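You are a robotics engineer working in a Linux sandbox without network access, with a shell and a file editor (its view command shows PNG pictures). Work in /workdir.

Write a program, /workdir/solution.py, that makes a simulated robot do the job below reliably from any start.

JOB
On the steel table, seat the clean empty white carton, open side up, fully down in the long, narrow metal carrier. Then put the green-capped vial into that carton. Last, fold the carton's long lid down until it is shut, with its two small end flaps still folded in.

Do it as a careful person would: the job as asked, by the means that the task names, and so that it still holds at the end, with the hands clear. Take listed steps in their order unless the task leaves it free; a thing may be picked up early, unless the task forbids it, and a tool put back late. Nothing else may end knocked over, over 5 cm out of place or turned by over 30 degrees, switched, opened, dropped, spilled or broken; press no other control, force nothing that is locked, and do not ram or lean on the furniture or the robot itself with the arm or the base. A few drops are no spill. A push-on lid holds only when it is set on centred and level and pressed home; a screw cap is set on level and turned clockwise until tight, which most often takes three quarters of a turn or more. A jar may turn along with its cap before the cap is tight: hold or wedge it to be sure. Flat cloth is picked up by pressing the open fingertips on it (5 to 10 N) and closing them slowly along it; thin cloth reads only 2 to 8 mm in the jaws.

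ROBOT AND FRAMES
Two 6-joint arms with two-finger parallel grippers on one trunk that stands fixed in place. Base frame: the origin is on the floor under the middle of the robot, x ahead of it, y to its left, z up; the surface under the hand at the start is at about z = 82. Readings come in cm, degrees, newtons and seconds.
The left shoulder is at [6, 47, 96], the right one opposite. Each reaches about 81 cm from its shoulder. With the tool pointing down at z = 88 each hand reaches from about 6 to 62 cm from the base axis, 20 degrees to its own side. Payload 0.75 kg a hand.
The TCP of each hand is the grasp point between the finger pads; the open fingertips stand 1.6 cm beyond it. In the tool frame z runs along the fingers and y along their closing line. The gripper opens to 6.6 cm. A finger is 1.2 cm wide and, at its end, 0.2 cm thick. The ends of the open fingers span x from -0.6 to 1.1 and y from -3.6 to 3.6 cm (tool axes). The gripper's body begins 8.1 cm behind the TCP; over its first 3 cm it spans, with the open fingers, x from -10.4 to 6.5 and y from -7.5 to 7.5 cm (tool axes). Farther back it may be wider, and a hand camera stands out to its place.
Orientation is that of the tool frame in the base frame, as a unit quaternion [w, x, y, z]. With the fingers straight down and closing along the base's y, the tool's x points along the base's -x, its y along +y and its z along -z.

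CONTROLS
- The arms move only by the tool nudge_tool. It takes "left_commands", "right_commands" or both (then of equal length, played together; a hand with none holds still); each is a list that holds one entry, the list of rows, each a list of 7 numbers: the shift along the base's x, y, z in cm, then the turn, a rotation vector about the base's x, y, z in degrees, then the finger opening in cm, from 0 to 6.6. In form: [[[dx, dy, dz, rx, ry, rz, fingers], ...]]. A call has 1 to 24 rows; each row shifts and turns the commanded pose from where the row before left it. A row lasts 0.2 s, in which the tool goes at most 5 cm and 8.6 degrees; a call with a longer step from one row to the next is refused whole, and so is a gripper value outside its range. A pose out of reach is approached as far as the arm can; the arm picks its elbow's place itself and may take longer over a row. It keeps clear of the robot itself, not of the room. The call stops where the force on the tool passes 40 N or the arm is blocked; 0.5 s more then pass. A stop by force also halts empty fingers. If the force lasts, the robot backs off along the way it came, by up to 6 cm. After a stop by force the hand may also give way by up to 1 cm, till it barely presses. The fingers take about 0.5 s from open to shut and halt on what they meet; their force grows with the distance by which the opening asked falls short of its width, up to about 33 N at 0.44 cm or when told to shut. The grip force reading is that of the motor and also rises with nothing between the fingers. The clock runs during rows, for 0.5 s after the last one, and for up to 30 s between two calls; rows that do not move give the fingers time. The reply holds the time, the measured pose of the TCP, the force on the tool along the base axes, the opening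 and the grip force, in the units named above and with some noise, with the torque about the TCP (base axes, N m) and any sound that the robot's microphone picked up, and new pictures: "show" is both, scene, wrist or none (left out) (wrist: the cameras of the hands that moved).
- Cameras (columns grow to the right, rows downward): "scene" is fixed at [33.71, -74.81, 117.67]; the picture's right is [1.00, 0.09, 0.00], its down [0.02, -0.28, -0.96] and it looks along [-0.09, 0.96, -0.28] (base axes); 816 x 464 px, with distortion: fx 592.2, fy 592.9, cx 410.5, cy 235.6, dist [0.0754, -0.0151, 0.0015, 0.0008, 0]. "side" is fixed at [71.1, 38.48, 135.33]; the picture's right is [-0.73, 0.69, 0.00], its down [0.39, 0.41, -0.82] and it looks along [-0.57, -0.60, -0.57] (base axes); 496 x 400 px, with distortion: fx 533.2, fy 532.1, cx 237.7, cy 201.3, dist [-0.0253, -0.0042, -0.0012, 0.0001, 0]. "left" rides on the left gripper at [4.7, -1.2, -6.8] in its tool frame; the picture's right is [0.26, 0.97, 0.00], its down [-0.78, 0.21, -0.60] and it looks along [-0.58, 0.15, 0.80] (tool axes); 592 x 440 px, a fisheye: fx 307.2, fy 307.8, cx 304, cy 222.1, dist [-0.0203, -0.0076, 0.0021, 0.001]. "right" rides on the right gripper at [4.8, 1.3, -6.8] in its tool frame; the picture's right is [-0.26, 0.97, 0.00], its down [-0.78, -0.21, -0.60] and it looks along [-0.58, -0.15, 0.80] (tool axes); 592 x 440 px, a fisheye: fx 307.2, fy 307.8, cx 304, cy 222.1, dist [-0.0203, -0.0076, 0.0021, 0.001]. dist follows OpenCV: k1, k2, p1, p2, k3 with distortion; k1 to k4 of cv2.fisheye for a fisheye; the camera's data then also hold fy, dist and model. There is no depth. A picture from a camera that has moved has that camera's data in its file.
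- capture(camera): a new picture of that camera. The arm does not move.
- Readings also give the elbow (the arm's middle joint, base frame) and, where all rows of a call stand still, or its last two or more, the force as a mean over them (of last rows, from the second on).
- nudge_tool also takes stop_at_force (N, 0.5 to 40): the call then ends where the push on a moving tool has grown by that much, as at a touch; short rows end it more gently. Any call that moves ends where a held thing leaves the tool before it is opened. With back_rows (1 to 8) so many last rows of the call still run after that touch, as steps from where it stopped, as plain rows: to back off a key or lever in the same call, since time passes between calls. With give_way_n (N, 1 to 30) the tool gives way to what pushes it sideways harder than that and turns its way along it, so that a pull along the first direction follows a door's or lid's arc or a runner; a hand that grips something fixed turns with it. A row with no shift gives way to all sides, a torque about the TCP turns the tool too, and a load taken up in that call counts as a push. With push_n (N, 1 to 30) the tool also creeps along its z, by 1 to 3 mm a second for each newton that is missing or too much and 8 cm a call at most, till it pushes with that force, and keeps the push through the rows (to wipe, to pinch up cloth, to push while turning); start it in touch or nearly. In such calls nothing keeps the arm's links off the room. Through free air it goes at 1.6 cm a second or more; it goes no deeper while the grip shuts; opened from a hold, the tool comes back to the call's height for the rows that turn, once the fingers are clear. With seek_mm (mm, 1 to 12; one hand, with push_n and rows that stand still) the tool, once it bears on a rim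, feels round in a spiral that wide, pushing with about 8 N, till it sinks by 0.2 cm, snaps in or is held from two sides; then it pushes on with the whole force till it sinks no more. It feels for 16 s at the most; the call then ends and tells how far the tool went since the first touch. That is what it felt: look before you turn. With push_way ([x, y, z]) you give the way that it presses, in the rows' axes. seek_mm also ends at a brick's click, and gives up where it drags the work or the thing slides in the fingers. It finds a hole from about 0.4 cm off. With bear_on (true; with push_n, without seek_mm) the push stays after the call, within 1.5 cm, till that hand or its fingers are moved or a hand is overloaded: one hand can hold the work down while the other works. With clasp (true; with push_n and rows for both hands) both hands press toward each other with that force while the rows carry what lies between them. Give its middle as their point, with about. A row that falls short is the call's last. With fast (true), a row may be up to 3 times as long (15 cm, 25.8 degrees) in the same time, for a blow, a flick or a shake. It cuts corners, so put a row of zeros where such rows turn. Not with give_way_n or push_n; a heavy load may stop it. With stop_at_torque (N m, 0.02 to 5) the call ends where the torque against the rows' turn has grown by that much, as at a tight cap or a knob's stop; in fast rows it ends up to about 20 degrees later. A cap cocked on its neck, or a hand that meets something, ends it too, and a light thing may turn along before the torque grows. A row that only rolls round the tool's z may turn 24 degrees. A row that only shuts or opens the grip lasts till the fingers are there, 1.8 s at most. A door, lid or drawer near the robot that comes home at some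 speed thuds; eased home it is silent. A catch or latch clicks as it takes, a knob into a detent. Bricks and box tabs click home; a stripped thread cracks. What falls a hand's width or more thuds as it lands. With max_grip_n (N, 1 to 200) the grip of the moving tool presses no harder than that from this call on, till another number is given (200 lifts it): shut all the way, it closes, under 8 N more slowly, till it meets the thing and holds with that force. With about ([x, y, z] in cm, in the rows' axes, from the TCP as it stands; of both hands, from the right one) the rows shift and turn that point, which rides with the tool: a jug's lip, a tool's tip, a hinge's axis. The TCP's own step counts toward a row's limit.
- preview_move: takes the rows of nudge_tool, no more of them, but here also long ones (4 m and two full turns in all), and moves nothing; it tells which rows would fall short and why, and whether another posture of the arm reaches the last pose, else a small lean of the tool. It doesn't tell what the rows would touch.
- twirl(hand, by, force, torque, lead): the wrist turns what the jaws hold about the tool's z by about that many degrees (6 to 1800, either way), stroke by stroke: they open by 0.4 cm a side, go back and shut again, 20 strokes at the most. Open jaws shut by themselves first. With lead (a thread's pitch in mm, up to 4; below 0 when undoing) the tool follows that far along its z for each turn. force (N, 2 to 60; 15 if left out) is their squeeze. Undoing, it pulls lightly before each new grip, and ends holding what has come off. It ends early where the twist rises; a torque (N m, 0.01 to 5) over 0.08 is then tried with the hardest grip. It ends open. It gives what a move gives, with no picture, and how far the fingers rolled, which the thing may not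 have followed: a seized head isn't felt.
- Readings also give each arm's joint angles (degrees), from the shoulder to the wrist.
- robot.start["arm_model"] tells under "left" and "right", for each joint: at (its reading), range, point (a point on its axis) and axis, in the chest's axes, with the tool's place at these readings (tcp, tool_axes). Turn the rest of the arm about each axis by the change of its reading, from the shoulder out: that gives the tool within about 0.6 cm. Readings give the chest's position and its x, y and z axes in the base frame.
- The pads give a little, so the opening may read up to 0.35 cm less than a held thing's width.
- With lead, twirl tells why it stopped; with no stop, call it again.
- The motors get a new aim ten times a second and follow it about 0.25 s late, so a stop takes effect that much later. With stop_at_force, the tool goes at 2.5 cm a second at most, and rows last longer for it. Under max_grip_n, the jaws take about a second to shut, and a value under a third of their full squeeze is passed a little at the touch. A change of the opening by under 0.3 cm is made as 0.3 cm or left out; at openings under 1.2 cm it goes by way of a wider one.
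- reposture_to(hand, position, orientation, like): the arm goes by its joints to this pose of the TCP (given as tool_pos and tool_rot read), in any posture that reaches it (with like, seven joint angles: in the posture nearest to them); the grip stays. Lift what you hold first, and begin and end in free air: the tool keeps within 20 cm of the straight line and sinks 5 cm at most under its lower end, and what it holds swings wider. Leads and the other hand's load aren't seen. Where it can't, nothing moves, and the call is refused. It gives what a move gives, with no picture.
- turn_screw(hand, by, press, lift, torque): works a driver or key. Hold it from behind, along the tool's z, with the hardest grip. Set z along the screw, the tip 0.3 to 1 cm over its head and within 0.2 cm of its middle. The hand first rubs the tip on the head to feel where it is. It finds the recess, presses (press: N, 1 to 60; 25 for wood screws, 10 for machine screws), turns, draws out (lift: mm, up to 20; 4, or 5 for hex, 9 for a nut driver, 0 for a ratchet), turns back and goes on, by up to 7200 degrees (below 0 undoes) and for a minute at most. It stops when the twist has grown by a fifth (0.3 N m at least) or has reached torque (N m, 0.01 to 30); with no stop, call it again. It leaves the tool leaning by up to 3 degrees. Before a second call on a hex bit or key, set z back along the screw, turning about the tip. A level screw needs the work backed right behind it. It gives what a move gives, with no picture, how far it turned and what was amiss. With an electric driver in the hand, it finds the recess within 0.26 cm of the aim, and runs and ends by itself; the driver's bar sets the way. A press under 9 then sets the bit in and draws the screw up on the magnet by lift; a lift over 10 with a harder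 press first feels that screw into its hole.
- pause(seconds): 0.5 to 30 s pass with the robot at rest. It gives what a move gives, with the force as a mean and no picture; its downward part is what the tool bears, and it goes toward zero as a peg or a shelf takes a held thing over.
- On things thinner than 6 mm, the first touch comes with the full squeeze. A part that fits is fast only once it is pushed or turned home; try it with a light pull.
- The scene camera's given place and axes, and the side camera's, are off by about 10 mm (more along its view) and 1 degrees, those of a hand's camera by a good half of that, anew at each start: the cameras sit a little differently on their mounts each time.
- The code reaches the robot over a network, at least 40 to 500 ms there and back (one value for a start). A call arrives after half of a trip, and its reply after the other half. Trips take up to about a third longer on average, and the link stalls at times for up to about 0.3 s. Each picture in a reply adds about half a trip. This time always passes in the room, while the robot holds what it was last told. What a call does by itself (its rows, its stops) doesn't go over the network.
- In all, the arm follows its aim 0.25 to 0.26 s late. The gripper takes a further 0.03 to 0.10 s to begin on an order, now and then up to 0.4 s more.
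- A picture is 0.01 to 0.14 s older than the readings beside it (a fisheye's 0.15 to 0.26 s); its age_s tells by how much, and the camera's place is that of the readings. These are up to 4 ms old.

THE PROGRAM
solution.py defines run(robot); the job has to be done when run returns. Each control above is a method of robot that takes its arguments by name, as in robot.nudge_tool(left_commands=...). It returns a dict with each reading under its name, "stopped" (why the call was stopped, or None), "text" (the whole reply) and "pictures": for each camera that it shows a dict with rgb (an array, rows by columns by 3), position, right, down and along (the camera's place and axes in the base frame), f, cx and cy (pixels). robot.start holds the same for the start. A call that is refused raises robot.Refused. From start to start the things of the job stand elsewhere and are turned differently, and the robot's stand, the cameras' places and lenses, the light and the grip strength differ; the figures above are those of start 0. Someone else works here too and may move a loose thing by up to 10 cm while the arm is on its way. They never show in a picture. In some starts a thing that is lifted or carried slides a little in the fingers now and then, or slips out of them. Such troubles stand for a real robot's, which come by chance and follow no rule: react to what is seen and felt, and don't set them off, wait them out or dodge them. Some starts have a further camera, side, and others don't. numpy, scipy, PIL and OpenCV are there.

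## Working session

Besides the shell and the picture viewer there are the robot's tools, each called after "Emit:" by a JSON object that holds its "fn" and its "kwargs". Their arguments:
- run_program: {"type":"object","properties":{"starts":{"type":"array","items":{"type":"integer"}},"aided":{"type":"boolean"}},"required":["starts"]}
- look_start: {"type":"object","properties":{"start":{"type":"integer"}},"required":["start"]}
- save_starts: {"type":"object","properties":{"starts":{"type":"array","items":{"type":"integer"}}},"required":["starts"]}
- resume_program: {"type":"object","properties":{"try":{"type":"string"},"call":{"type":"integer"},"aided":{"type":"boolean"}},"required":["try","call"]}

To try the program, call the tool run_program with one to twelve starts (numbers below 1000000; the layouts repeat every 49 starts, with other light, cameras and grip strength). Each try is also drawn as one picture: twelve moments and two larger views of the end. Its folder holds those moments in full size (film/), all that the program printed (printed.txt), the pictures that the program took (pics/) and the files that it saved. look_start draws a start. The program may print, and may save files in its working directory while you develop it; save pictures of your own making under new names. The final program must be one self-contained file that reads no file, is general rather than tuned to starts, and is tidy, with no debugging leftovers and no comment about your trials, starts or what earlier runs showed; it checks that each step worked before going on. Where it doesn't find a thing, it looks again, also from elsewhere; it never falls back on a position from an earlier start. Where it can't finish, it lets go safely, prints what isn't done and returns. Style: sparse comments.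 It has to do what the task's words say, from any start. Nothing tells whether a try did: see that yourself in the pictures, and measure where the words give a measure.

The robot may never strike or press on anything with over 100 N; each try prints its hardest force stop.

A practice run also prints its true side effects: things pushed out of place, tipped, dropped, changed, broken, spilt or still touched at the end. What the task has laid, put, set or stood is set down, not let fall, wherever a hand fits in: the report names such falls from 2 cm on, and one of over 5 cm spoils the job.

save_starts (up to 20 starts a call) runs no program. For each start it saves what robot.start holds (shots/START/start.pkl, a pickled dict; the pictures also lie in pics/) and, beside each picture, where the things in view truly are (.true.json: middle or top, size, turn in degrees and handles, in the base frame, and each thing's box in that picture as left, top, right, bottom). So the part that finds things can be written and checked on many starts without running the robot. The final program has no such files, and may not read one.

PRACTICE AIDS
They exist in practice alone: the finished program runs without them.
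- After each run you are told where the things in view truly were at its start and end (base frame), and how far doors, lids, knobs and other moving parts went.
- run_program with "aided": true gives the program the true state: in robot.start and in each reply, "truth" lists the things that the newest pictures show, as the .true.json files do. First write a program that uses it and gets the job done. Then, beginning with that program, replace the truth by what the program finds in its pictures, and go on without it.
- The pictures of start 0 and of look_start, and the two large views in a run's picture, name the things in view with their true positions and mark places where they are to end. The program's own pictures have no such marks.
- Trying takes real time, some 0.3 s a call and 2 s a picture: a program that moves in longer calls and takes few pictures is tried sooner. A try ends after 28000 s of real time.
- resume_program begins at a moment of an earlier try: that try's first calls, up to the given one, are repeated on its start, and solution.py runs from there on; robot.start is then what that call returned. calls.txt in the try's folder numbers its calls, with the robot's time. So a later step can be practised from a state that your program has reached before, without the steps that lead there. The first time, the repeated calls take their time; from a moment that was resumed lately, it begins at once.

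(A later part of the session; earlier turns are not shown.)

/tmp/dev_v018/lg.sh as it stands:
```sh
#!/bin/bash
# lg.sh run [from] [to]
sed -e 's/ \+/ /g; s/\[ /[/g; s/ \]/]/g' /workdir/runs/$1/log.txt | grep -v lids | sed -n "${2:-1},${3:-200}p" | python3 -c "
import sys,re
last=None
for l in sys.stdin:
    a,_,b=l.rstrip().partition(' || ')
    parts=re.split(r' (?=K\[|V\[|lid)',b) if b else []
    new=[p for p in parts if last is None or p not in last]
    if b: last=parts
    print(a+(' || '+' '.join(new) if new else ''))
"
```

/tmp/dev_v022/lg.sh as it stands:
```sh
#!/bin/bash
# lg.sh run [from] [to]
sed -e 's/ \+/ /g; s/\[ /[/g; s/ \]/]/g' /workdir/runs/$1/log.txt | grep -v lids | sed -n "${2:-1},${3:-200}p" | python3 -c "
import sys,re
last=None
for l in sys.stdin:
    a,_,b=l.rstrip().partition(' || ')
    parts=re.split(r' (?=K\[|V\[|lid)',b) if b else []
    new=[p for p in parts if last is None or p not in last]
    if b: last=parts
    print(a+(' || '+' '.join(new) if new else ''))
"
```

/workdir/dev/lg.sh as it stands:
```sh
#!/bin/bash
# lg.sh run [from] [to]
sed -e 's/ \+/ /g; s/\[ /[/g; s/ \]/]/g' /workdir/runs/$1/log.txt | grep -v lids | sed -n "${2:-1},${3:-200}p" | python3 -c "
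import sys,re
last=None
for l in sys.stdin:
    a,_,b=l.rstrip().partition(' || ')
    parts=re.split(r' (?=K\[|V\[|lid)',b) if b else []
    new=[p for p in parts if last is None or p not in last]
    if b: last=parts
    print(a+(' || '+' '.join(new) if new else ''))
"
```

Emit:
{"fn": "run_program", "kwargs": {"starts": [147,161,163,164,167,169,170,172]}}

```text
start 147: the program ran to its end; ended at 197 s after 140 calls; force stops 0; side effects: none; picture: runs/025_start147/film.png
truly, at the start (base frame, cm): empty carton middle [40.8, 5.3, 84.1], turned -16.0 degrees; carton carrier top [39.0, -13.7, 82.4], turned 3.0 degrees; green-capped vial middle [29.8, -23.8, 83.7], turned -90.0 degrees; empty carton top [40.8, 5.3, 82.2], turned -16.0 degrees; carton lid middle [43.8, 4.4, 87.6], turned to 130.2 degrees (shut 0.0, open 165.0); rear dust flap middle [42.1, 9.6, 86.1], turned to -0.0 degrees (shut 0.0, open 150.0); front dust flap middle [45.4, 12.0, 87.3], turned to 112.0 degrees (shut 0.0, open 150.0); flip-off cap middle [29.8, -23.8, 85.6], turned -90.0 degrees; front dust flap middle [39.6, 1.0, 86.1], turned to -0.0 degrees (shut 0.0, open 150.0); carton carrier middle [39.0, -13.7, 83.8], turned 3.0 degrees; packed vial middle [47.4, 13.0, 84.1], turned 153.0 degrees; packed vial middle [47.6, 11.3, 84.1], turned -75.0 degrees; carton lid middle [52.0, 9.5, 87.7], turned to 125.0 degrees (shut 0.0, open 165.0); packed vial middle [49.5, 13.2, 84.1], turned 81.0 degrees; packed vial middle [49.7, 11.5, 84.1], turned -37.0 degrees; packed vial middle [51.7, 13.3, 84.1], turned 39.0 degrees
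truly, at the end (base frame, cm): empty carton middle [38.7, -14.1, 84.4], turned 3.0 degrees; carton carrier top [39.0, -14.0, 82.4], turned 3.0 degrees; green-capped vial middle [38.8, -14.0, 84.3], turned -136.0 degrees; empty carton top [38.7, -14.1, 82.6], turned 3.0 degrees; carton lid middle [38.7, -14.1, 86.6], turned to -0.0 degrees (shut 0.0, open 165.0); front dust flap middle [46.4, 46.1, 87.3], turned to 112.0 degrees (shut 0.0, open 150.0); front dust flap middle [38.9, -18.6, 86.5], turned to -0.0 degrees (shut 0.0, open 150.0); sample box lid middle [51.6, 35.0, 86.8], turned to -0.0 degrees (shut 0.0, open 115.0); carton lid middle [52.8, 43.2, 87.7], turned to 125.0 degrees (shut 0.0, open 165.0); lidded sample box middle [51.8, 35.0, 84.3], turned -94.0 degrees; flip-off cap middle [38.8, -14.0, 86.2], turned -136.0 degrees; oil-stained carton middle [52.8, 46.2, 84.0], turned -90.0 degrees; vial rack middle [52.8, -37.5, 82.9], turned -90.0 degrees; carton carrier middle [39.0, -14.0, 83.8], turned 3.0 degrees; reject tray middle [52.8, -48.5, 84.2], turned -93.0 degrees; front dust flap middle [45.4, 12.0, 87.3], turned to 112.0 degrees (shut 0.0, open 150.0)
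truly, parts that move: carton lid turns from 0 (shut) to 165 (open) degrees: 130.2 at the start, 130.2 to 130.2 on the way, 130.2 at the end; rear dust flap turns from 0 (shut) to 150 (open) degrees: -0 at the start, -0 to -0 on the way, -0 at the end; front dust flap turns from 0 (shut) to 150 (open) degrees: 112 at the start, 112 to 112 on the way, 112 at the end; front dust flap turns from 0 (shut) to 150 (open) degrees: -0 at the start, -0 to -0 on the way, -0 at the end; carton lid turns from 0 (shut) to 165 (open) degrees: 125 at the start, 125 to 125 on the way, 125 at the end; front dust flap turns from 0 (shut) to 150 (open) degrees: 112 at the start, 112 to 112 on the way, 112 at the end; sample box lid turns from 0 (shut) to 115 (open) degrees: -0 at the start, -0 to -0 on the way, -0 at the end; carton lid turns from 0 (shut) to 165 (open) degrees: 125 at the start, 125 to 125 on the way, 125 at the end
The carton is seated, holds the vial and is shut.

start 161: the program ran to its end; ended at 244 s after 175 calls; force stops 0; side effects: none; picture: runs/025_start161/film.png
truly, at the start (base frame, cm): empty carton middle [34.3, 14.3, 84.0], turned -169.0 degrees; carton carrier top [34.1, -6.6, 82.4], turned 127.0 degrees; green-capped vial middle [29.3, -23.8, 83.7], turned -90.0 degrees; empty carton top [34.3, 14.3, 82.2], turned -169.0 degrees; carton lid middle [31.3, 13.7, 87.6], turned to 130.3 degrees (shut 0.0, open 165.0); sample box lid middle [51.1, 35.0, 86.8], turned to -0.0 degrees (shut 0.0, open 115.0); front dust flap middle [45.9, 46.1, 87.3], turned to 112.0 degrees (shut 0.0, open 150.0); carton lid middle [52.3, 43.2, 87.7], turned to 125.0 degrees (shut 0.0, open 165.0); carton carrier middle [34.1, -6.6, 83.8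], turned 127.0 degrees; rear dust flap middle [35.1, 9.9, 86.1], turned to -0.0 degrees (shut 0.0, open 150.0); lidded sample box middle [51.3, 35.0, 84.3], turned -94.0 degrees; rear dust flap middle [58.9, 46.1, 87.3], turned to 118.0 degrees (shut 0.0, open 150.0); oil-stained carton middle [52.3, 46.2, 84.0], turned -90.0 degrees; flip-off cap middle [29.3, -23.8, 85.6], turned -90.0 degrees; front dust flap middle [44.9, 12.0, 87.3], turned to 112.0 degrees (shut 0.0, open 150.0); front dust flap middle [33.4, 18.7, 86.1], turned to -0.0 degrees (shut 0.0, open 150.0)
truly, at the end (base frame, cm): empty carton middle [33.8, -6.3, 84.4], turned -52.0 degrees; carton carrier top [33.9, -6.7, 82.4], turned 128.0 degrees; green-capped vial middle [33.8, -6.3, 84.3], turned -23.0 degrees; empty carton top [33.8, -6.3, 82.6], turned -52.0 degrees; carton lid middle [33.8, -6.3, 86.6], turned to -0.0 degrees (shut 0.0, open 165.0); front dust flap middle [45.9, 46.1, 87.3], turned to 112.0 degrees (shut 0.0, open 150.0); sample box lid middle [51.1, 35.0, 86.8], turned to -0.0 degrees (shut 0.0, open 115.0); carton lid middle [52.3, 43.2, 87.7], turned to 125.0 degrees (shut 0.0, open 165.0); lidded sample box middle [51.3, 35.0, 84.3], turned -94.0 degrees; vial rack middle [52.3, -37.5, 82.9], turned -90.0 degrees; oil-stained carton middle [52.3, 46.2, 84.0], turned -90.0 degrees; reject tray middle [52.3, -48.5, 84.2], turned -93.0 degrees; front dust flap middle [30.3, -9.1, 86.5], turned to -0.0 degrees (shut 0.0, open 150.0); capless vial middle [53.3, -49.8, 84.1], turned -40.0 degrees; front dust flap middle [44.9, 12.0, 87.3], turned to 112.0 degrees (shut 0.0, open 150.0); capless vial middle [55.3, -46.8, 84.1], turned -90.0 degrees
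truly, parts that move: carton lid turns from 0 (shut) to 165 (open) degrees: 130.3 at the start, 130.3 to 130.3 on the way, 130.3 at the end; sample box lid turns from 0 (shut) to 115 (open) degrees: -0 at the start, -0 to -0 on the way, -0 at the end; front dust flap turns from 0 (shut) to 150 (open) degrees: 112 at the start, 112 to 112 on the way, 112 at the end; carton lid turns from 0 (shut) to 165 (open) degrees: 125 at the start, 125 to 125 on the way, 125 at the end; rear dust flap turns from 0 (shut) to 150 (open) degrees: -0 at the start, -0 to -0 on the way, -0 at the end; rear dust flap turns from 0 (shut) to 150 (open) degrees: 118 at the start, 118 to 118 on the way, 118 at the end; front dust flap turns from 0 (shut) to 150 (open) degrees: 112 at the start, 112 to 112 on the way, 112 at the end; front dust flap turns from 0 (shut) to 150 (open) degrees: -0 at the start, -0 to -0 on the way, -0 at the end
The carton is seated, holds the vial and is shut.

start 163: the program ran to its end; ended at 213 s after 148 calls; force stops 0; side effects: none; picture: runs/025_start163/film.png
truly, at the start (base frame, cm): empty carton middle [44.1, 7.6, 84.0], turned 72.0 degrees; carton carrier top [30.1, 1.5, 82.4], turned 6.0 degrees; green-capped vial middle [26.5, -13.8, 83.7], turned -90.0 degrees; empty carton top [44.1, 7.6, 82.2], turned 72.0 degrees; carton lid middle [45.0, 10.6, 87.6], turned to 130.3 degrees (shut 0.0, open 165.0); flip-off cap middle [26.5, -13.8, 85.6], turned -90.0 degrees; front dust flap middle [42.1, 22.0, 87.3], turned to 112.0 degrees (shut 0.0, open 150.0); carton lid middle [48.7, 19.5, 87.7], turned to 125.0 degrees (shut 0.0, open 165.0); carton carrier middle [30.1, 1.5, 83.8], turned 6.0 degrees; packed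 vial middle [44.1, 23.0, 84.1], turned 153.0 degrees; packed vial middle [44.3, 21.3, 84.1], turned -75.0 degrees; packed vial middle [46.2, 23.2, 84.1], turned 81.0 degrees; packed vial middle [46.4, 21.5, 84.1], turned -37.0 degrees; packed vial middle [48.4, 23.3, 84.1], turned 39.0 degrees; transparent box middle [50.0, -13.0, 84.7], turned -88.0 degrees; packed vial middle [48.5, 21.6, 84.1], turned 126.0 degrees
truly, at the end (base frame, cm): empty carton middle [30.2, 1.5, 84.4], turned 6.0 degrees; carton carrier top [30.1, 1.8, 82.4], turned 6.0 degrees; green-capped vial middle [30.2, 1.4, 84.3], turned -129.0 degrees; empty carton top [30.2, 1.5, 82.6], turned 6.0 degrees; carton lid middle [30.2, 1.5, 86.6], turned to -0.0 degrees (shut 0.0, open 165.0); front dust flap middle [42.1, 22.0, 87.3], turned to 112.0 degrees (shut 0.0, open 150.0); sample box lid middle [48.3, 45.0, 86.8], turned to -0.0 degrees (shut 0.0, open 115.0); front dust flap middle [43.1, 56.1, 87.3], turned to 112.0 degrees (shut 0.0, open 150.0); reject tray middle [49.5, -38.5, 84.2], turned -93.0 degrees; packed vial middle [44.1, 23.0, 84.1], turned 153.0 degrees; start button middle [50.7, -50.5, 88.2], slid to -0.0 (shut 0.0, open 0.4); capless vial middle [50.5, -39.8, 84.1], turned -40.0 degrees; lidded sample box middle [48.5, 45.0, 84.3], turned -94.0 degrees; packed vial middle [44.3, 21.3, 84.1], turned -75.0 degrees; packed vial middle [46.2, 23.2, 84.1], turned 81.0 degrees; carton lid middle [49.5, 53.2, 87.7], turned to 125.0 degrees (shut 0.0, open 165.0)
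truly, parts that move: carton lid turns from 0 (shut) to 165 (open) degrees: 130.3 at the start, 130.3 to 130.3 on the way, 130.3 at the end; front dust flap turns from 0 (shut) to 150 (open) degrees: 112 at the start, 112 to 112 on the way, 112 at the end; carton lid turns from 0 (shut) to 165 (open) degrees: 125 at the start, 125 to 125 on the way, 125 at the end; rear dust flap turns from 0 (shut) to 150 (open) degrees: -0 at the start, -0 to -0 on the way, -0 at the end; carton lid turns from 0 (shut) to 165 (open) degrees: 130.3 at the start, 130.3 to 130.5 on the way, 130.5 at the end; front dust flap turns from 0 (shut) to 150 (open) degrees: -0 at the start, -0 to -0 on the way, -0 at the end; front dust flap turns from 0 (shut) to 150 (open) degrees: 112 at the start, 112 to 112 on the way, 112 at the end; sample box lid turns from 0 (shut) to 115 (open) degrees: -0 at the start, -0 to -0 on the way, -0 at the end
The carton is seated, holds the vial and is shut.

start 164: the program ran to its end; ended at 177 s after 111 calls; force stops 0; side effects: none; picture: runs/025_start164/film.png
truly, at the start (base frame, cm): empty carton middle [32.6, 21.6, 84.0], turned 162.0 degrees; carton carrier top [32.6, 4.7, 82.4], turned 88.0 degrees; green-capped vial middle [27.9, -13.8, 83.7], turned -90.0 degrees; empty carton top [32.6, 21.6, 82.2], turned 162.0 degrees; carton lid middle [29.6, 22.6, 87.6], turned to 130.3 degrees (shut 0.0, open 165.0); start button middle [50.7, -50.5, 88.2], slid to -0.0 (shut 0.0, open 0.4); stop button middle [50.7, -57.4, 88.2], slid to -0.0 (shut 0.0, open 0.4); capless vial middle [51.9, -39.8, 84.1], turned -40.0 degrees; power switch middle [58.7, -50.5, 88.8], turned to 90.0 degrees (shut 0.0, open 90.0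); sample box lid middle [49.7, 45.0, 86.8], turned to -0.0 degrees (shut 0.0, open 115.0); reject tray middle [50.9, -38.5, 84.2], turned -93.0 degrees; lane feed button middle [50.7, -64.2, 88.2], slid to -0.0 (shut 0.0, open 0.4); speed dial middle [58.7, -57.4, 88.8], turned to 45.0 degrees (shut 0.0, open 90.0); capless vial middle [53.9, -36.8, 84.1], turned -90.0 degrees; carton lid middle [50.9, 53.2, 87.7], turned to 125.0 degrees (shut 0.0, open 165.0); front dust flap middle [44.5, 56.1, 87.3], turned to 112.0 degrees (shut 0.0, open 150.0)
truly, at the end (base frame, cm): empty carton middle [32.6, 21.6, 84.0], turned 162.0 degrees; carton carrier top [32.6, 4.7, 82.4], turned 88.0 degrees; green-capped vial middle [27.9, -13.8, 83.7], turned -90.0 degrees; empty carton top [32.6, 21.6, 82.2], turned 162.0 degrees; carton lid middle [29.6, 22.6, 87.6], turned to 130.3 degrees (shut 0.0, open 165.0); front dust flap middle [33.9, 25.9, 86.1], turned to -0.0 degrees (shut 0.0, open 150.0); rear dust flap middle [31.2, 17.3, 86.1], turned to -0.0 degrees (shut 0.0, open 150.0); front dust flap middle [43.5, 22.0, 87.3], turned to 112.0 degrees (shut 0.0, open 150.0); sample box lid middle [49.7, 45.0, 86.8], turned to -0.0 degrees (shut 0.0, open 115.0); front dust flap middle [44.5, 56.1, 87.3], turned to 112.0 degrees (shut 0.0, open 150.0); flip-off cap middle [27.9, -13.8, 85.6], turned -90.0 degrees; start button middle [50.7, -50.5, 88.2], slid to -0.0 (shut 0.0, open 0.4); packed vial middle [45.5, 23.0, 84.1], turned 153.0 degrees; reject tray middle [50.9, -38.5, 84.2], turned -93.0 degrees; lidded sample box middle [49.9, 45.0, 84.3], turned -94.0 degrees; capless vial middle [51.9, -39.8, 84.1], turned -40.0 degrees
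truly, parts that move: carton lid turns from 0 (shut) to 165 (open) degrees: 130.3 at the start, 130.3 to 130.3 on the way, 130.3 at the end; start button slides from 0 (shut) to 4 (open) mm: -0 at the start, -0 to -0 on the way, -0 at the end; stop button slides from 0 (shut) to 4 (open) mm: -0 at the start, -0 to -0 on the way, -0 at the end; power switch turns from 0 (shut) to 90 (open) degrees: 90 at the start, 90 to 90 on the way, 90 at the end; sample box lid turns from 0 (shut) to 115 (open) degrees: -0 at the start, -0 to -0 on the way, -0 at the end; lane feed button slides from 0 (shut) to 4 (open) mm: -0 at the start, -0 to -0 on the way, -0 at the end; speed dial turns from 0 (shut) to 90 (open) degrees: 45 at the start, 45 to 45 on the way, 45 at the end; carton lid turns from 0 (shut) to 165 (open) degrees: 125 at the start, 125 to 125 on the way, 125 at the end
Trouble in seating the carton in the carrier: the carton's lid is in the way.
Trouble in seating the carton in the carrier: the carton's lid is in the way.
Trouble in seating the carton in the carrier: the carton's lid is in the way.
Trouble in seating the carton in the carrier: the carton's lid is in the way.
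Trouble in seating the carton in the carrier: the carton's lid is in the way.
Trouble in seating the carton in the carrier: the carton's lid is in the way.
Trouble in seating the carton in the carrier: the carton's lid is in the way.
Trouble in seating the carton in the carrier: the carton's lid is in the way.
Trouble in seating the carton in the carrier: the carton's lid is in the way.
Trouble in seating the carton in the carrier: the carton's lid is in the way.
Not done: finding the carton and the carrier, seating the carton in the carrier, putting the vial into the carton, shutting the lid, centring the carton.

start 167: the program ran to its end; ended at 212 s after 134 calls; force stops 0; side effects: none; picture: runs/025_start167/film.png
truly, at the start (base frame, cm): empty carton middle [32.9, 5.0, 84.0], turned 140.0 degrees; carton carrier top [29.8, -11.9, 82.4], turned -98.0 degrees; green-capped vial middle [27.4, -18.8, 83.7], turned -90.0 degrees; empty carton top [32.9, 5.0, 82.2], turned 140.0 degrees; carton lid middle [30.5, 7.0, 87.6], turned to 130.3 degrees (shut 0.0, open 165.0); front dust flap middle [35.8, 8.5, 86.1], turned to -0.0 degrees (shut 0.0, open 150.0); front dust flap middle [43.0, 17.0, 87.3], turned to 112.0 degrees (shut 0.0, open 150.0); flip-off cap middle [27.4, -18.8, 85.6], turned -90.0 degrees; carton carrier middle [29.8, -11.9, 83.8], turned -98.0 degrees; rear dust flap middle [30.0, 1.6, 86.1], turned to -0.0 degrees (shut 0.0, open 150.0); carton lid middle [49.6, 14.5, 87.7], turned to 125.0 degrees (shut 0.0, open 165.0); packed vial middle [45.2, 16.3, 84.1], turned -75.0 degrees; packed vial middle [45.0, 18.0, 84.1], turned 153.0 degrees; packed vial middle [47.3, 16.5, 84.1], turned -37.0 degrees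; packed vial middle [47.1, 18.2, 84.1], turned 81.0 degrees; packed vial middle [49.4, 16.6, 84.1], turned 126.0 degrees
truly, at the end (base frame, cm): empty carton middle [29.9, -11.9, 84.4], turned 82.0 degrees; carton carrier top [29.7, -11.8, 82.4], turned -98.0 degrees; green-capped vial middle [30.0, -11.8, 84.3], turned -55.0 degrees; empty carton top [29.9, -11.9, 82.6], turned 82.0 degrees; carton lid middle [29.9, -11.9, 86.6], turned to -0.0 degrees (shut 0.0, open 165.0); front dust flap middle [44.0, 51.1, 87.3], turned to 112.0 degrees (shut 0.0, open 150.0); sample box lid middle [49.2, 40.0, 86.8], turned to -0.0 degrees (shut 0.0, open 115.0); carton lid middle [50.4, 48.2, 87.7], turned to 125.0 degrees (shut 0.0, open 165.0); lidded sample box middle [49.4, 40.0, 84.3], turned -94.0 degrees; reject tray middle [50.4, -43.5, 84.2], turned -93.0 degrees; front dust flap middle [43.0, 17.0, 87.3], turned to 112.0 degrees (shut 0.0, open 150.0); capless vial middle [51.4, -44.8, 84.1], turned -40.0 degrees; vial rack middle [50.4, -32.5, 82.9], turned -90.0 degrees; front dust flap middle [34.4, -12.5, 86.5], turned to -0.0 degrees (shut 0.0, open 150.0); flip-off cap middle [30.0, -11.8, 86.2], turned -55.0 degrees; start button middle [50.7, -55.5, 88.2], slid to -0.0 (shut 0.0, open 0.4)
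truly, parts that move: carton lid turns from 0 (shut) to 165 (open) degrees: 130.3 at the start, 130.3 to 130.3 on the way, 130.3 at the end; front dust flap turns from 0 (shut) to 150 (open) degrees: -0 at the start, -0 to -0 on the way, -0 at the end; front dust flap turns from 0 (shut) to 150 (open) degrees: 112 at the start, 112 to 112 on the way, 112 at the end; rear dust flap turns from 0 (shut) to 150 (open) degrees: -0 at the start, -0 to -0 on the way, -0 at the end; carton lid turns from 0 (shut) to 165 (open) degrees: 125 at the start, 125 to 125 on the way, 125 at the end; front dust flap turns from 0 (shut) to 150 (open) degrees: 112 at the start, 112 to 112 on the way, 112 at the end; sample box lid turns from 0 (shut) to 115 (open) degrees: -0 at the start, -0 to -0 on the way, -0 at the end; carton lid turns from 0 (shut) to 165 (open) degrees: 125 at the start, 125 to 125 on the way, 125 at the end
The carton is seated, holds the vial and is shut.

start 169: the program ran to its end; ended at 192 s after 139 calls; force stops 0; side effects: none; picture: runs/025_start169/film.png
truly, at the start (base frame, cm): empty carton middle [27.8, 17.4, 84.0], turned -123.0 degrees; carton carrier top [32.7, -1.7, 82.4], turned -175.0 degrees; green-capped vial middle [23.4, -13.8, 83.7], turned -90.0 degrees; empty carton top [27.8, 17.4, 82.2], turned -123.0 degrees; carton lid middle [26.1, 14.8, 87.6], turned to 130.3 degrees (shut 0.0, open 165.0); carton carrier middle [32.7, -1.7, 83.8], turned -175.0 degrees; rear dust flap middle [31.6, 14.9, 86.1], turned to -0.0 degrees (shut 0.0, open 150.0); front dust flap middle [39.0, 22.0, 87.3], turned to 112.0 degrees (shut 0.0, open 150.0); flip-off cap middle [23.4, -13.8, 85.6], turned -90.0 degrees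; sample box lid middle [45.2, 45.0, 86.8], turned to -0.0 degrees (shut 0.0, open 115.0); carton lid middle [45.6, 19.5, 87.7], turned to 125.0 degrees (shut 0.0, open 165.0); packed vial middle [41.0, 23.0, 84.1], turned 153.0 degrees; packed vial middle [43.1, 23.2, 84.1], turned 81.0 degrees; front dust flap middle [24.0, 19.8, 86.1], turned to -0.0 degrees (shut 0.0, open 150.0); packed vial middle [41.2, 21.3, 84.1], turned -75.0 degrees; packed vial middle [45.3, 23.3, 84.1], turned 39.0 degrees
truly, at the end (base frame, cm): empty carton middle [32.8, -1.6, 84.4], turned -175.0 degrees; carton carrier top [32.7, -1.5, 82.4], turned -175.0 degrees; green-capped vial middle [32.6, -1.6, 84.3], turned -133.0 degrees; empty carton top [32.8, -1.6, 82.6], turned -175.0 degrees; carton lid middle [32.8, -1.6, 86.6], turned to -0.0 degrees (shut 0.0, open 165.0); sample box lid middle [45.2, 45.0, 86.8], turned to -0.0 degrees (shut 0.0, open 115.0); front dust flap middle [39.0, 22.0, 87.3], turned to 112.0 degrees (shut 0.0, open 150.0); front dust flap middle [40.0, 56.1, 87.3], turned to 112.0 degrees (shut 0.0, open 150.0); lidded sample box middle [45.4, 45.0, 84.3], turned -94.0 degrees; reject tray middle [46.4, -38.5, 84.2], turned -93.0 degrees; capless vial middle [47.4, -39.8, 84.1], turned -40.0 degrees; packed vial middle [41.0, 23.0, 84.1], turned 153.0 degrees; carton lid middle [46.4, 53.2, 87.7], turned to 125.0 degrees (shut 0.0, open 165.0); packed vial middle [43.1, 23.2, 84.1], turned 81.0 degrees; packed vial middle [41.2, 21.3, 84.1], turned -75.0 degrees; capless vial middle [49.4, -36.8, 84.1], turned -90.0 degrees
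truly, parts that move: carton lid turns from 0 (shut) to 165 (open) degrees: 130.3 at the start, 130.3 to 130.3 on the way, 130.3 at the end; rear dust flap turns from 0 (shut) to 150 (open) degrees: -0 at the start, -0 to -0 on the way, -0 at the end; front dust flap turns from 0 (shut) to 150 (open) degrees: 112 at the start, 112 to 112 on the way, 112 at the end; sample box lid turns from 0 (shut) to 115 (open) degrees: -0 at the start, -0 to -0 on the way, -0 at the end; carton lid turns from 0 (shut) to 165 (open) degrees: 125 at the start, 125 to 125 on the way, 125 at the end; front dust flap turns from 0 (shut) to 150 (open) degrees: -0 at the start, -0 to -0 on the way, -0 at the end; front dust flap turns from 0 (shut) to 150 (open) degrees: 112 at the start, 112 to 112 on the way, 112 at the end; carton lid turns from 0 (shut) to 165 (open) degrees: 125 at the start, 125 to 125 on the way, 125 at the end
The carton is seated, holds the vial and is shut.

start 170: the program ran to its end; ended at 204 s after 140 calls; force stops 0; side effects: none; picture: runs/025_start170/film.png
truly, at the start (base frame, cm): empty carton middle [40.7, 5.1, 84.0], turned -76.0 degrees; carton carrier top [47.0, -10.2, 82.4], turned 151.0 degrees; green-capped vial middle [37.6, -23.8, 83.7], turned -90.0 degrees; empty carton top [40.7, 5.1, 82.2], turned -76.0 degrees; carton lid middle [41.5, 2.1, 87.6], turned to 130.3 degrees (shut 0.0, open 165.0); front dust flap middle [36.4, 3.9, 86.1], turned to -0.0 degrees (shut 0.0, open 150.0); rear dust flap middle [45.1, 6.2, 86.1], turned to -0.0 degrees (shut 0.0, open 150.0); front dust flap middle [53.2, 12.0, 87.3], turned to 112.0 degrees (shut 0.0, open 150.0); flip-off cap middle [37.6, -23.8, 85.6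], turned -90.0 degrees; packed vial middle [55.2, 13.0, 84.1], turned 153.0 degrees; packed vial middle [55.4, 11.3, 84.1], turned -75.0 degrees; packed vial middle [57.3, 13.2, 84.1], turned 81.0 degrees; carton lid middle [59.8, 9.5, 87.7], turned to 125.0 degrees (shut 0.0, open 165.0); packed vial middle [57.5, 11.5, 84.1], turned -37.0 degrees; packed vial middle [59.5, 13.3, 84.1], turned 39.0 degrees; carton carrier middle [47.0, -10.2, 83.8], turned 151.0 degrees
truly, at the end (base frame, cm): empty carton middle [46.6, -10.1, 84.4], turned -28.0 degrees; carton carrier top [46.9, -10.3, 82.4], turned 151.0 degrees; green-capped vial middle [46.5, -10.0, 84.3], turned -135.0 degrees; empty carton top [46.6, -10.1, 82.6], turned -28.0 degrees; carton lid middle [46.6, -10.1, 86.6], turned to -0.0 degrees (shut 0.0, open 165.0); front dust flap middle [54.2, 46.1, 87.3], turned to 112.0 degrees (shut 0.0, open 150.0); front dust flap middle [44.5, -14.1, 86.5], turned to -0.0 degrees (shut 0.0, open 150.0); start button middle [50.7, -60.5, 88.2], slid to -0.0 (shut 0.0, open 0.4); sample box lid middle [59.4, 35.0, 86.8], turned to -0.0 degrees (shut 0.0, open 115.0); kitchen scale tare button middle [37.4, 69.5, 87.9], slid to -0.0 (shut 0.0, open 0.2); carton lid middle [60.6, 43.2, 87.7], turned to 125.0 degrees (shut 0.0, open 165.0); lidded sample box middle [59.6, 35.0, 84.3], turned -94.0 degrees; flip-off cap middle [46.5, -10.0, 86.2], turned -135.0 degrees; carton drawer middle [33.7, 21.4, 70.0], slid to 0.0 (shut 0.0, open 30.0); vial rack middle [60.6, -37.5, 82.9], turned -90.0 degrees; tool drawer middle [33.7, -21.8, 70.0], slid to 0.0 (shut 0.0, open 30.0)
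truly, parts that move: carton lid turns from 0 (shut) to 165 (open) degrees: 130.3 at the start, 130.3 to 130.4 on the way, 130.4 at the end; front dust flap turns from 0 (shut) to 150 (open) degrees: -0 at the start, -0 to -0 on the way, -0 at the end; rear dust flap turns from 0 (shut) to 150 (open) degrees: -0 at the start, -0 to -0 on the way, -0 at the end; front dust flap turns from 0 (shut) to 150 (open) degrees: 112 at the start, 112 to 112 on the way, 112 at the end; carton lid turns from 0 (shut) to 165 (open) degrees: 125 at the start, 125 to 125 on the way, 125 at the end; front dust flap turns from 0 (shut) to 150 (open) degrees: 112 at the start, 112 to 112 on the way, 112 at the end; sample box lid turns from 0 (shut) to 115 (open) degrees: -0 at the start, -0 to -0 on the way, -0 at the end; kitchen scale tare button slides from 0 (shut) to 2 (open) mm: -0 at the start, -0 to -0 on the way, -0 at the end
The carton is seated, holds the vial and is shut.

start 172: the program ran to its end; ended at 262 s after 161 calls; force stops 0; side effects: none; picture: runs/025_start172/film.png
truly, at the start (base frame, cm): empty carton middle [29.8, 8.3, 84.0], turned -142.0 degrees; carton carrier top [44.5, -9.2, 82.4], turned 5.0 degrees; green-capped vial middle [34.4, -18.8, 83.7], turned -90.0 degrees; empty carton top [29.8, 8.3, 82.2], turned -142.0 degrees; carton lid middle [27.3, 6.4, 87.6], turned to 130.3 degrees (shut 0.0, open 165.0); front dust flap middle [27.0, 11.8, 86.1], turned to -0.0 degrees (shut 0.0, open 150.0); rear dust flap middle [32.5, 4.7, 86.1], turned to -0.0 degrees (shut 0.0, open 150.0); front dust flap middle [50.0, 17.0, 87.3], turned to 112.0 degrees (shut 0.0, open 150.0); flip-off cap middle [34.4, -18.8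, 85.6], turned -90.0 degrees; packed vial middle [52.0, 18.0, 84.1], turned 153.0 degrees; packed vial middle [52.2, 16.3, 84.1], turned -75.0 degrees; carton carrier middle [44.5, -9.2, 83.8], turned 5.0 degrees; carton lid middle [56.6, 14.5, 87.7], turned to 125.0 degrees (shut 0.0, open 165.0); packed vial middle [54.1, 18.2, 84.1], turned 81.0 degrees; packed vial middle [54.3, 16.5, 84.1], turned -37.0 degrees; packed vial middle [56.3, 18.3, 84.1], turned 39.0 degrees
truly, at the end (base frame, cm): empty carton middle [44.9, -9.5, 84.4], turned -175.0 degrees; green-capped vial middle [44.8, -9.5, 84.3], turned -115.0 degrees; carton lid middle [44.9, -9.5, 86.6], turned to -0.0 degrees (shut 0.0, open 165.0); front dust flap middle [51.0, 51.1, 87.3], turned to 112.0 degrees (shut 0.0, open 150.0); sample box lid middle [56.2, 40.0, 86.8], turned to -0.0 degrees (shut 0.0, open 115.0); front dust flap middle [50.0, 17.0, 87.3], turned to 112.0 degrees (shut 0.0, open 150.0); rear dust flap middle [45.2, -13.9, 86.5], turned to -0.0 degrees (shut 0.0, open 150.0); carton lid middle [57.4, 48.2, 87.7], turned to 125.0 degrees (shut 0.0, open 165.0); lidded sample box middle [56.4, 40.0, 84.3], turned -94.0 degrees; start button middle [55.7, -55.5, 88.2], slid to -0.0 (shut 0.0, open 0.4); reject tray middle [57.4, -43.5, 84.2], turned -93.0 degrees; vial rack middle [57.4, -32.5, 82.9], turned -90.0 degrees; capless vial middle [58.4, -44.8, 84.1], turned -40.0 degrees; flip-off cap middle [44.8, -9.5, 86.2], turned -115.0 degrees; packed vial middle [52.2, 16.3, 84.1], turned -75.0 degrees; carton drawer middle [38.7, 26.4, 70.0], slid to 0.0 (shut 0.0, open 30.0)
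truly, parts that move: carton lid turns from 0 (shut) to 165 (open) degrees: 130.3 at the start, 130.3 to 130.3 on the way, 130.3 at the end; front dust flap turns from 0 (shut) to 150 (open) degrees: -0 at the start, -0 to -0 on the way, -0 at the end; rear dust flap turns from 0 (shut) to 150 (open) degrees: -0 at the start, -0 to -0 on the way, -0 at the end; front dust flap turns from 0 (shut) to 150 (open) degrees: 112 at the start, 112 to 112 on the way, 112 at the end; carton lid turns from 0 (shut) to 165 (open) degrees: 125 at the start, 125 to 125 on the way, 125 at the end; front dust flap turns from 0 (shut) to 150 (open) degrees: 112 at the start, 112 to 112 on the way, 112 at the end; sample box lid turns from 0 (shut) to 115 (open) degrees: -0 at the start, -0 to -0 on the way, -0 at the end; carton lid turns from 0 (shut) to 165 (open) degrees: 125 at the start, 125 to 125 on the way, 125 at the end
The carton is seated, holds the vial and is shut.
```

```bash
cd /workdir; ls runs | tail -20; wc -l dev/*.py; bash dev/lg.sh 025_start164 | head -80
```

```text
023_start111
023_start117
023_start119
023_start126
023_start129
023_start130
024_start113
024_start126
024_start131
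024_start132
024_start139
024_start178
025_start147
025_start161
025_start163
025_start164
025_start167
025_start169
025_start170
025_start172
    11 dev/a1.py
    33 dev/a2.py
     8 dev/a3.py
   112 dev/base.py
    11 dev/build.py
    15 dev/data.py
    23 dev/db.py
    19 dev/db2.py
    13 dev/dbg.py
     4 dev/ed.py
    64 dev/exp.py
    54 dev/fing.py
    47 dev/fing2.py
    99 dev/footer.py
    26 dev/kin0.py
     9 dev/lay.py
    15 dev/mont.py
    26 dev/obst.py
   116 dev/p1_geo.py
   190 dev/p2_arm.py
   326 dev/p3_vis.py
   225 dev/p4_hand.py
   164 dev/p5_plan.py
   341 dev/p6_scene.py
   387 dev/p7_job.py
    21 dev/reach.py
    23 dev/reach2.py
    14 dev/rec.py
   102 dev/sim.py
     7 dev/t1.py
     7 dev/t10.py
    36 dev/t11.py
    14 dev/t12.py
    36 dev/t13.py
    30 dev/t14.py
     8 dev/t15.py
    11 dev/t16.py
    22 dev/t17.py
    15 dev/t18.py
    23 dev/t19.py
    22 dev/t2.py
    15 dev/t20.py
    24 dev/t3.py
     8 dev/t4.py
    14 dev/t5.py
    27 dev/t6.py
    20 dev/t7.py
    25 dev/t8.py
    11 dev/t9.py
    18 dev/tab.py
   147 dev/vis.py
  3038 total
#8 STEP survey
#13 recognise K [32.3 4.4 82.2] y87 t1.9 score=0.72
#18 recognise C [32.6 21.8 81.6] y-17 t1.3 score=0.66 lid=85
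#18 STEP seat_carton
Trouble in seating the carton in the carrier: the carton's lid is in the way.
#18 STEP survey
#23 recognise K [32.2 4.6 82.2] y88 t1.5 score=0.73
#28 recognise C [32.7 21.8 81.6] y-17 t1.2 score=0.66 lid=80
#28 STEP seat_carton
Trouble in seating the carton in the carrier: the carton's lid is in the way.
#28 STEP survey
#33 recognise K [32.3 4.6 82.3] y88 t1.0 score=0.72
#38 recognise C [32.7 21.7 81.5] y-17 t1.1 score=0.67 lid=80
#38 STEP seat_carton
Trouble in seating the carton in the carrier: the carton's lid is in the way.
#38 STEP survey
#43 recognise K [32.3 4.6 82.3] y88 t1.4 score=0.71
#48 recognise C [32.7 21.8 81.5] y-17 t1.2 score=0.66 lid=80
#48 STEP seat_carton
Trouble in seating the carton in the carrier: the carton's lid is in the way.
#48 STEP survey
#53 recognise K [32.4 4.6 82.4] y88 t1.2 score=0.71
#58 recognise C [32.8 21.8 81.5] y-17 t1.6 score=0.66 lid=80
#58 STEP seat_carton
Trouble in seating the carton in the carrier: the carton's lid is in the way.
#58 STEP survey
#63 recognise K [32.3 4.5 82.2] y88 t1.4 score=0.74
#68 recognise C [32.7 21.7 81.5] y-17 t1.1 score=0.66 lid=80
#68 STEP seat_carton
Trouble in seating the carton in the carrier: the carton's lid is in the way.
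#68 STEP survey
#73 recognise K [32.4 4.6 82.4] y88 t1.1 score=0.74
#78 recognise C [32.7 21.8 81.5] y-17 t1.2 score=0.67 lid=80
#78 STEP seat_carton
Trouble in seating the carton in the carrier: the carton's lid is in the way.
#78 STEP survey
#83 recognise K [32.4 4.5 82.3] y87 t1.3 score=0.73
#88 recognise C [32.7 21.8 81.5] y-17 t1.3 score=0.66 lid=80
#88 STEP seat_carton
Trouble in seating the carton in the carrier: the carton's lid is in the way.
#88 STEP survey
#93 recognise K [32.3 4.6 82.3] y88 t1.1 score=0.73
#98 recognise C [33.1 22.1 82.2] y-17 t4.1 score=0.68 lid=80
#98 STEP seat_carton
Trouble in seating the carton in the carrier: the carton's lid is in the way.
#98 STEP survey
#103 recognise K [31.6 4.4 81.2] y87 t4.2 score=0.73
#108 recognise C [32.8 21.7 81.5] y-17 t1.9 score=0.68 lid=80
#108 STEP seat_carton
Trouble in seating the carton in the carrier: the carton's lid is in the way.
Not done: finding the carton and the carrier, seating the carton in the carrier, putting the vial into the carton, shutting the lid, centring the carton.
# touched []
```

```bash
cd /workdir; cat dev/p1_geo.py dev/p2_arm.py
```

```text
from collections import namedtuple
from contextlib import suppress
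from dataclasses import dataclass
from functools import cache, cached_property
from itertools import chain, product

import cv2
import numpy as np
from numpy.linalg import inv, norm
from scipy.spatial.transform import Rotation

TABLE = 82.0
UP = np.array([0.0, 0.0, 1.0])
DOWN = np.diag([-1.0, 1.0, -1.0])
TIP = 1.6
OPEN = 6.6


class Trouble(Exception):
    pass


def first(pair):
    return pair[0]


# ---------------------------------------------------------------- geometry

def rot(vector):
    return cv2.Rodrigues(np.radians(np.asarray(vector, float)))[0]


def rotvec(R):
    return Rotation.from_matrix(R).as_rotvec(degrees=True)


def rx(a):
    return rot([a, 0, 0])


def ry(a):
    return rot([0, a, 0])


def rz(a):
    return rot([0, 0, a])


def pose(R=np.eye(3), p=(0, 0, 0)):
    T = np.eye(4)
    T[:3, :3], T[:3, 3] = R, p
    return T


def shifted(T, by):
    return pose(T[:3, :3], T[:3, 3] + by)


def raised(T, by):
    return shifted(T, by * UP)


def backed(T, by):
    """The hand's pose raised in the plane of its fingers, so that they slide off what is between them."""
    way = UP - T[2, 1] * T[:3, 1]
    return shifted(T, way * by / way[2])


def apply(T, points):
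    return np.asarray(points) @ T[:3, :3].T + T[:3, 3]


def unit(v):
    return np.asarray(v, float) / (norm(v) + 1e-12)


def cross(a, b):
    return np.array([a[1] * b[2] - a[2] * b[1], a[2] * b[0] - a[0] * b[2], a[0] * b[1] - a[1] * b[0]])


def angle_about(axis, u, v):
    return np.degrees(np.arctan2(cross(u, v) @ axis, u @ v - (u @ axis) * (v @ axis)))


def wrap(a, period=360):
    return (a + period / 2) % period - period / 2


def yaw_of(T):
    return np.degrees(np.arctan2(T[1, 0] - T[0, 1], T[0, 0] + T[1, 1]))


def tilt_of(T):
    return np.degrees(np.arccos(np.clip(T[2, 2], -1, 1)))


def levelling(T):
    """The least turn that brings T's z axis upright."""
    return rot(unit(cross(T[:3, 2], UP)) * tilt_of(T))


def on_table(x, y, yaw=0.0):
    return pose(rz(yaw), [x, y, TABLE])


def flattened(T, height=TABLE):
    return pose(rz(yaw_of(T)), [*T[:2, 3], height])


def apart(A, B):
    return norm(A[:3, 3] - B[:3, 3]), norm(rotvec(A[:3, :3] @ B[:3, :3].T))


def between(A, B, t):
    turn = rotvec(B[:3, :3] @ A[:3, :3].T)
    return pose(rot(turn * t) @ A[:3, :3], A[:3, 3] + t * (B[:3, 3] - A[:3, 3]))
from p1_geo import *


# ---------------------------------------------------------------- arms

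JOINTS = [0, 1, 3, 4, 5, 6]
FRICTION = np.array([0.16, 1.1, 0.5, 0.18, 0.28, 0.22])
SAG_BASE = np.array([0, 0.26, -0.12, 0, 0, 0])
SAG_PER_CM = np.array([0, 0.034, 0.0085, 0, 0.04, 0])


class Chain:
    """Kinematics of one arm."""

    def __init__(self, start, side):
        model = start["arm_model"][side]
        self.at = np.array(model["at"])[JOINTS]
        self.limits = np.array(model["range"])[JOINTS]
        self.axes = np.array([unit(model["axis"][j]) for j in JOINTS])
        self.points = np.array(model["point"])[JOINTS] + start["chest position"]
        axes = Rotation.from_matrix(np.array(model["tool_axes"]).T).as_matrix()
        self.tool = pose(axes, np.add(model["tcp"], start["chest position"]))
        self.shoulder = self.points[1]
        self.wrist = apply(inv(self.tool), self.points[4])

    def links(self, q):
        T, frames = np.eye(4), []
        for axis, point, turn in zip(self.axes, self.points, q - self.at):
            R = rot(axis * turn)
            T = T @ pose(R, point - R @ point)
            frames.append(T)
        return frames

    def forward(self, q):
        return self.links(q)[-1] @ self.tool

    def sag(self, q):
        frames = self.links(q)
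        weight = apply(frames[-1] @ self.tool, [0, 0, -14])
        levers = [cross(F[:3, :3] @ a, weight - apply(F, p))[2] for F, a, p in zip(frames, self.axes, self.points)]
        return SAG_BASE + SAG_PER_CM * levers

    def solve(self, goal, margin=4):
        a = self.axes
        upper, fore = self.points[2] - self.shoulder, self.points[4] - self.points[2]
        w = apply(goal, self.wrist) - self.shoulder
        c = (w @ w - upper @ upper - fore @ fore) / (2 * norm(upper) * norm(fore))
        if not -0.9 < c < 0.985:
            return None
        d0 = angle_about(a[0], upper + fore, w)
        d2 = np.degrees(np.arccos(c)) - angle_about(a[2], upper, fore)
        R0, R2 = rot(a[0] * d0), rot(a[2] * d2)
        d1 = angle_about(a[1], upper + R2 @ fore, R0.T @ w)
        M = (R0 @ rot(a[1] * d1) @ R2).T @ goal[:3, :3] @ self.tool[:3, :3].T
        d3 = angle_about(a[3], a[5], M @ a[5])
        R3 = rot(a[3] * d3)
        d4 = angle_about(a[4], a[5], R3.T @ M @ a[5])
        d5 = angle_about(a[5], a[4], (R3 @ rot(a[4] * d4)).T @ M @ a[4])
        q = wrap(self.at + [d0, d1, d2, d3, d4, d5])
        return q if np.all((q > self.limits[:, 0] + margin) & (q < self.limits[:, 1] - margin)) else None


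class Arm:
    """Moves one hand. Poses are the readings, corrected by what its camera has shown of the table."""

    def __init__(self, robot, side):
        self.robot, self.side = robot, side
        self.chain = Chain(robot.start, side)
        self.skew, self.offset = np.eye(3), np.zeros(3)
        self.way, self.trim = np.zeros(6), np.zeros(6)
        self.opening = OPEN
        self.take(robot.start)
        self.lose_aim()
        picture = robot.start["pictures"][side]
        self.mount = self.nominal = inv(self.reading) @ camera_pose(picture)

    def take(self, reply):
        w, x, y, z = reply[self.side + "_tool_rot"]
        self.reading = pose(Rotation.from_quat([x, y, z, w]).as_matrix(), reply[self.side + "_tool_pos"])
        q = self.chain.solve(self.reading, -20)
        self.q = np.array(reply[self.side + "_joint angles"])[JOINTS] if q is None else q
        self.gap = reply[self.side + "_opening"]
        self.reply = reply

    def corrected(self, reading):
        return pose(self.skew @ reading[:3, :3], reading[:3, 3] + self.offset)

    @property
    def T(self):
        return self.corrected(self.reading)

    def solve(self, goal, margin=4):
        return self.chain.solve(pose(self.skew.T @ goal[:3, :3], goal[:3, 3] - self.offset), margin)

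    def lose_aim(self):
        self.target, self.way, self.adrift = self.q, np.zeros(6), True
        self.aim = self.lead()

    def sync(self):
        """Makes the commanded pose known, which the rows are counted from."""
        inward = unit((self.chain.shoulder - self.reading[:3, 3]) * [1, 1, 0])
        x, y, z, w = Rotation.from_matrix(self.reading[:3, :3]).as_quat().tolist()
        for back in (2, 6):
            aim = shifted(self.reading, 1.5 * UP + back * inward)
            with suppress(self.robot.Refused):
                self.take(self.robot.reposture_to(hand=self.side, position=aim[:3, 3].tolist(), orientation=[w, x, y, z],
                                                  like=self.reply[self.side + "_joint angles"]))
                self.aim, self.target, self.adrift = aim, self.q, bool(self.reply["stopped"])
                return

    def send(self, aims, wait=0, **options):
        rows = []
        for aim in aims:
            shift, turn = aim[:3, 3] - self.aim[:3, 3], rotvec(aim[:3, :3] @ self.aim[:3, :3].T)
            n = 1 + int(max(norm(shift) / 4.9, norm(turn) / 8.5))
            rows += [[*(shift / n).tolist(), *(turn / n).tolist(), self.opening]] * n
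            self.aim = aim
        rows += [[0, 0, 0, 0, 0, 0, self.opening]] * wait
        for i in range(0, len(rows), 24):
            self.take(self.robot.nudge_tool(**{self.side + "_commands": [rows[i:i + 24]]}, **options))
            if self.reply["stopped"]:
                self.lose_aim()
                return False
        return True

    def lead(self):
        """The aim that leaves the joints at their target in spite of friction and weight."""
        return self.chain.forward(self.target + self.chain.sag(self.target) + self.way * FRICTION + self.trim)

    def follow(self, path, wait=0, **options):
        aims, turned_at = [], self.q
        for q in path:
            moves = np.abs(q - turned_at) > 0.08
            self.way = np.where(moves, np.sign(q - turned_at), self.way)
            turned_at = np.where(moves, q, turned_at)
            self.target = q
            aims.append(self.lead())
        return self.send(aims, wait, **options)

    def line(self, goals, step):
        path, last = [], self.corrected(self.chain.forward(self.target))
        for goal in goals:
            far, turn = apart(last, goal)
            n = 1 + int(max(far / step, turn / (2.5 * step)))
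            path += [self.solve(between(last, goal, i / n), 1) for i in range(1, n + 1)]
            last = goal
        if any(q is None for q in path):
            raise Trouble("a place is out of reach")
        return path

    def glide(self, *goals, step=1.0, wait=0, **options):
        return self.follow(self.line(goals, step), wait, **options)

    def swing(self, goal, wait=0):
        q = self.solve(goal, 1)
        if q is None:
            raise Trouble("a place is out of reach")
        far, turn = apart(self.T, goal)
        n = 1 + int(max(far / 3, turn / 7, np.abs(q - self.target).max() / 7))
        return self.follow([self.target + (q - self.target) * i / n for i in range(1, n + 1)], wait)

    def settle(self, goal, within=0.1, tries=4):
        """Trims the aim till the readings agree with the goal; tells whether they came near it."""
        q, trim = self.solve(goal, 0), self.trim.copy()
        for _ in range(tries):
            far, turn = apart(self.T, goal)
            if q is None or (far < within and turn < 0.8):
                break
            error = q - self.q
            effect = np.abs(error) * np.radians([55, 55, 40, 20, 20, 8])
            acts = effect > min(0.4 * within, effect.max() / 2)
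            onward = np.sign(error) == self.way
            missed = self.target - self.q
            self.trim += acts * np.where(onward, 0.8, 0.4) * np.clip(missed, -0.6, 0.6)
            self.way = np.where(acts, np.sign(error), self.way)
            self.target = np.where(acts, q, self.target)
            self.send([self.lead()], 1)
        near = apart(self.T, goal)[0] < 0.6
        if not near:
            self.trim = trim
        return near

    def jaws(self, opening, **options):
        self.opening = float(opening)
        self.send([], 3, **options)


def camera_pose(picture):
    axes = np.array([picture["right"], picture["down"], picture["along"]]).T
    return pose(Rotation.from_matrix(axes).as_matrix(), picture["position"])
```

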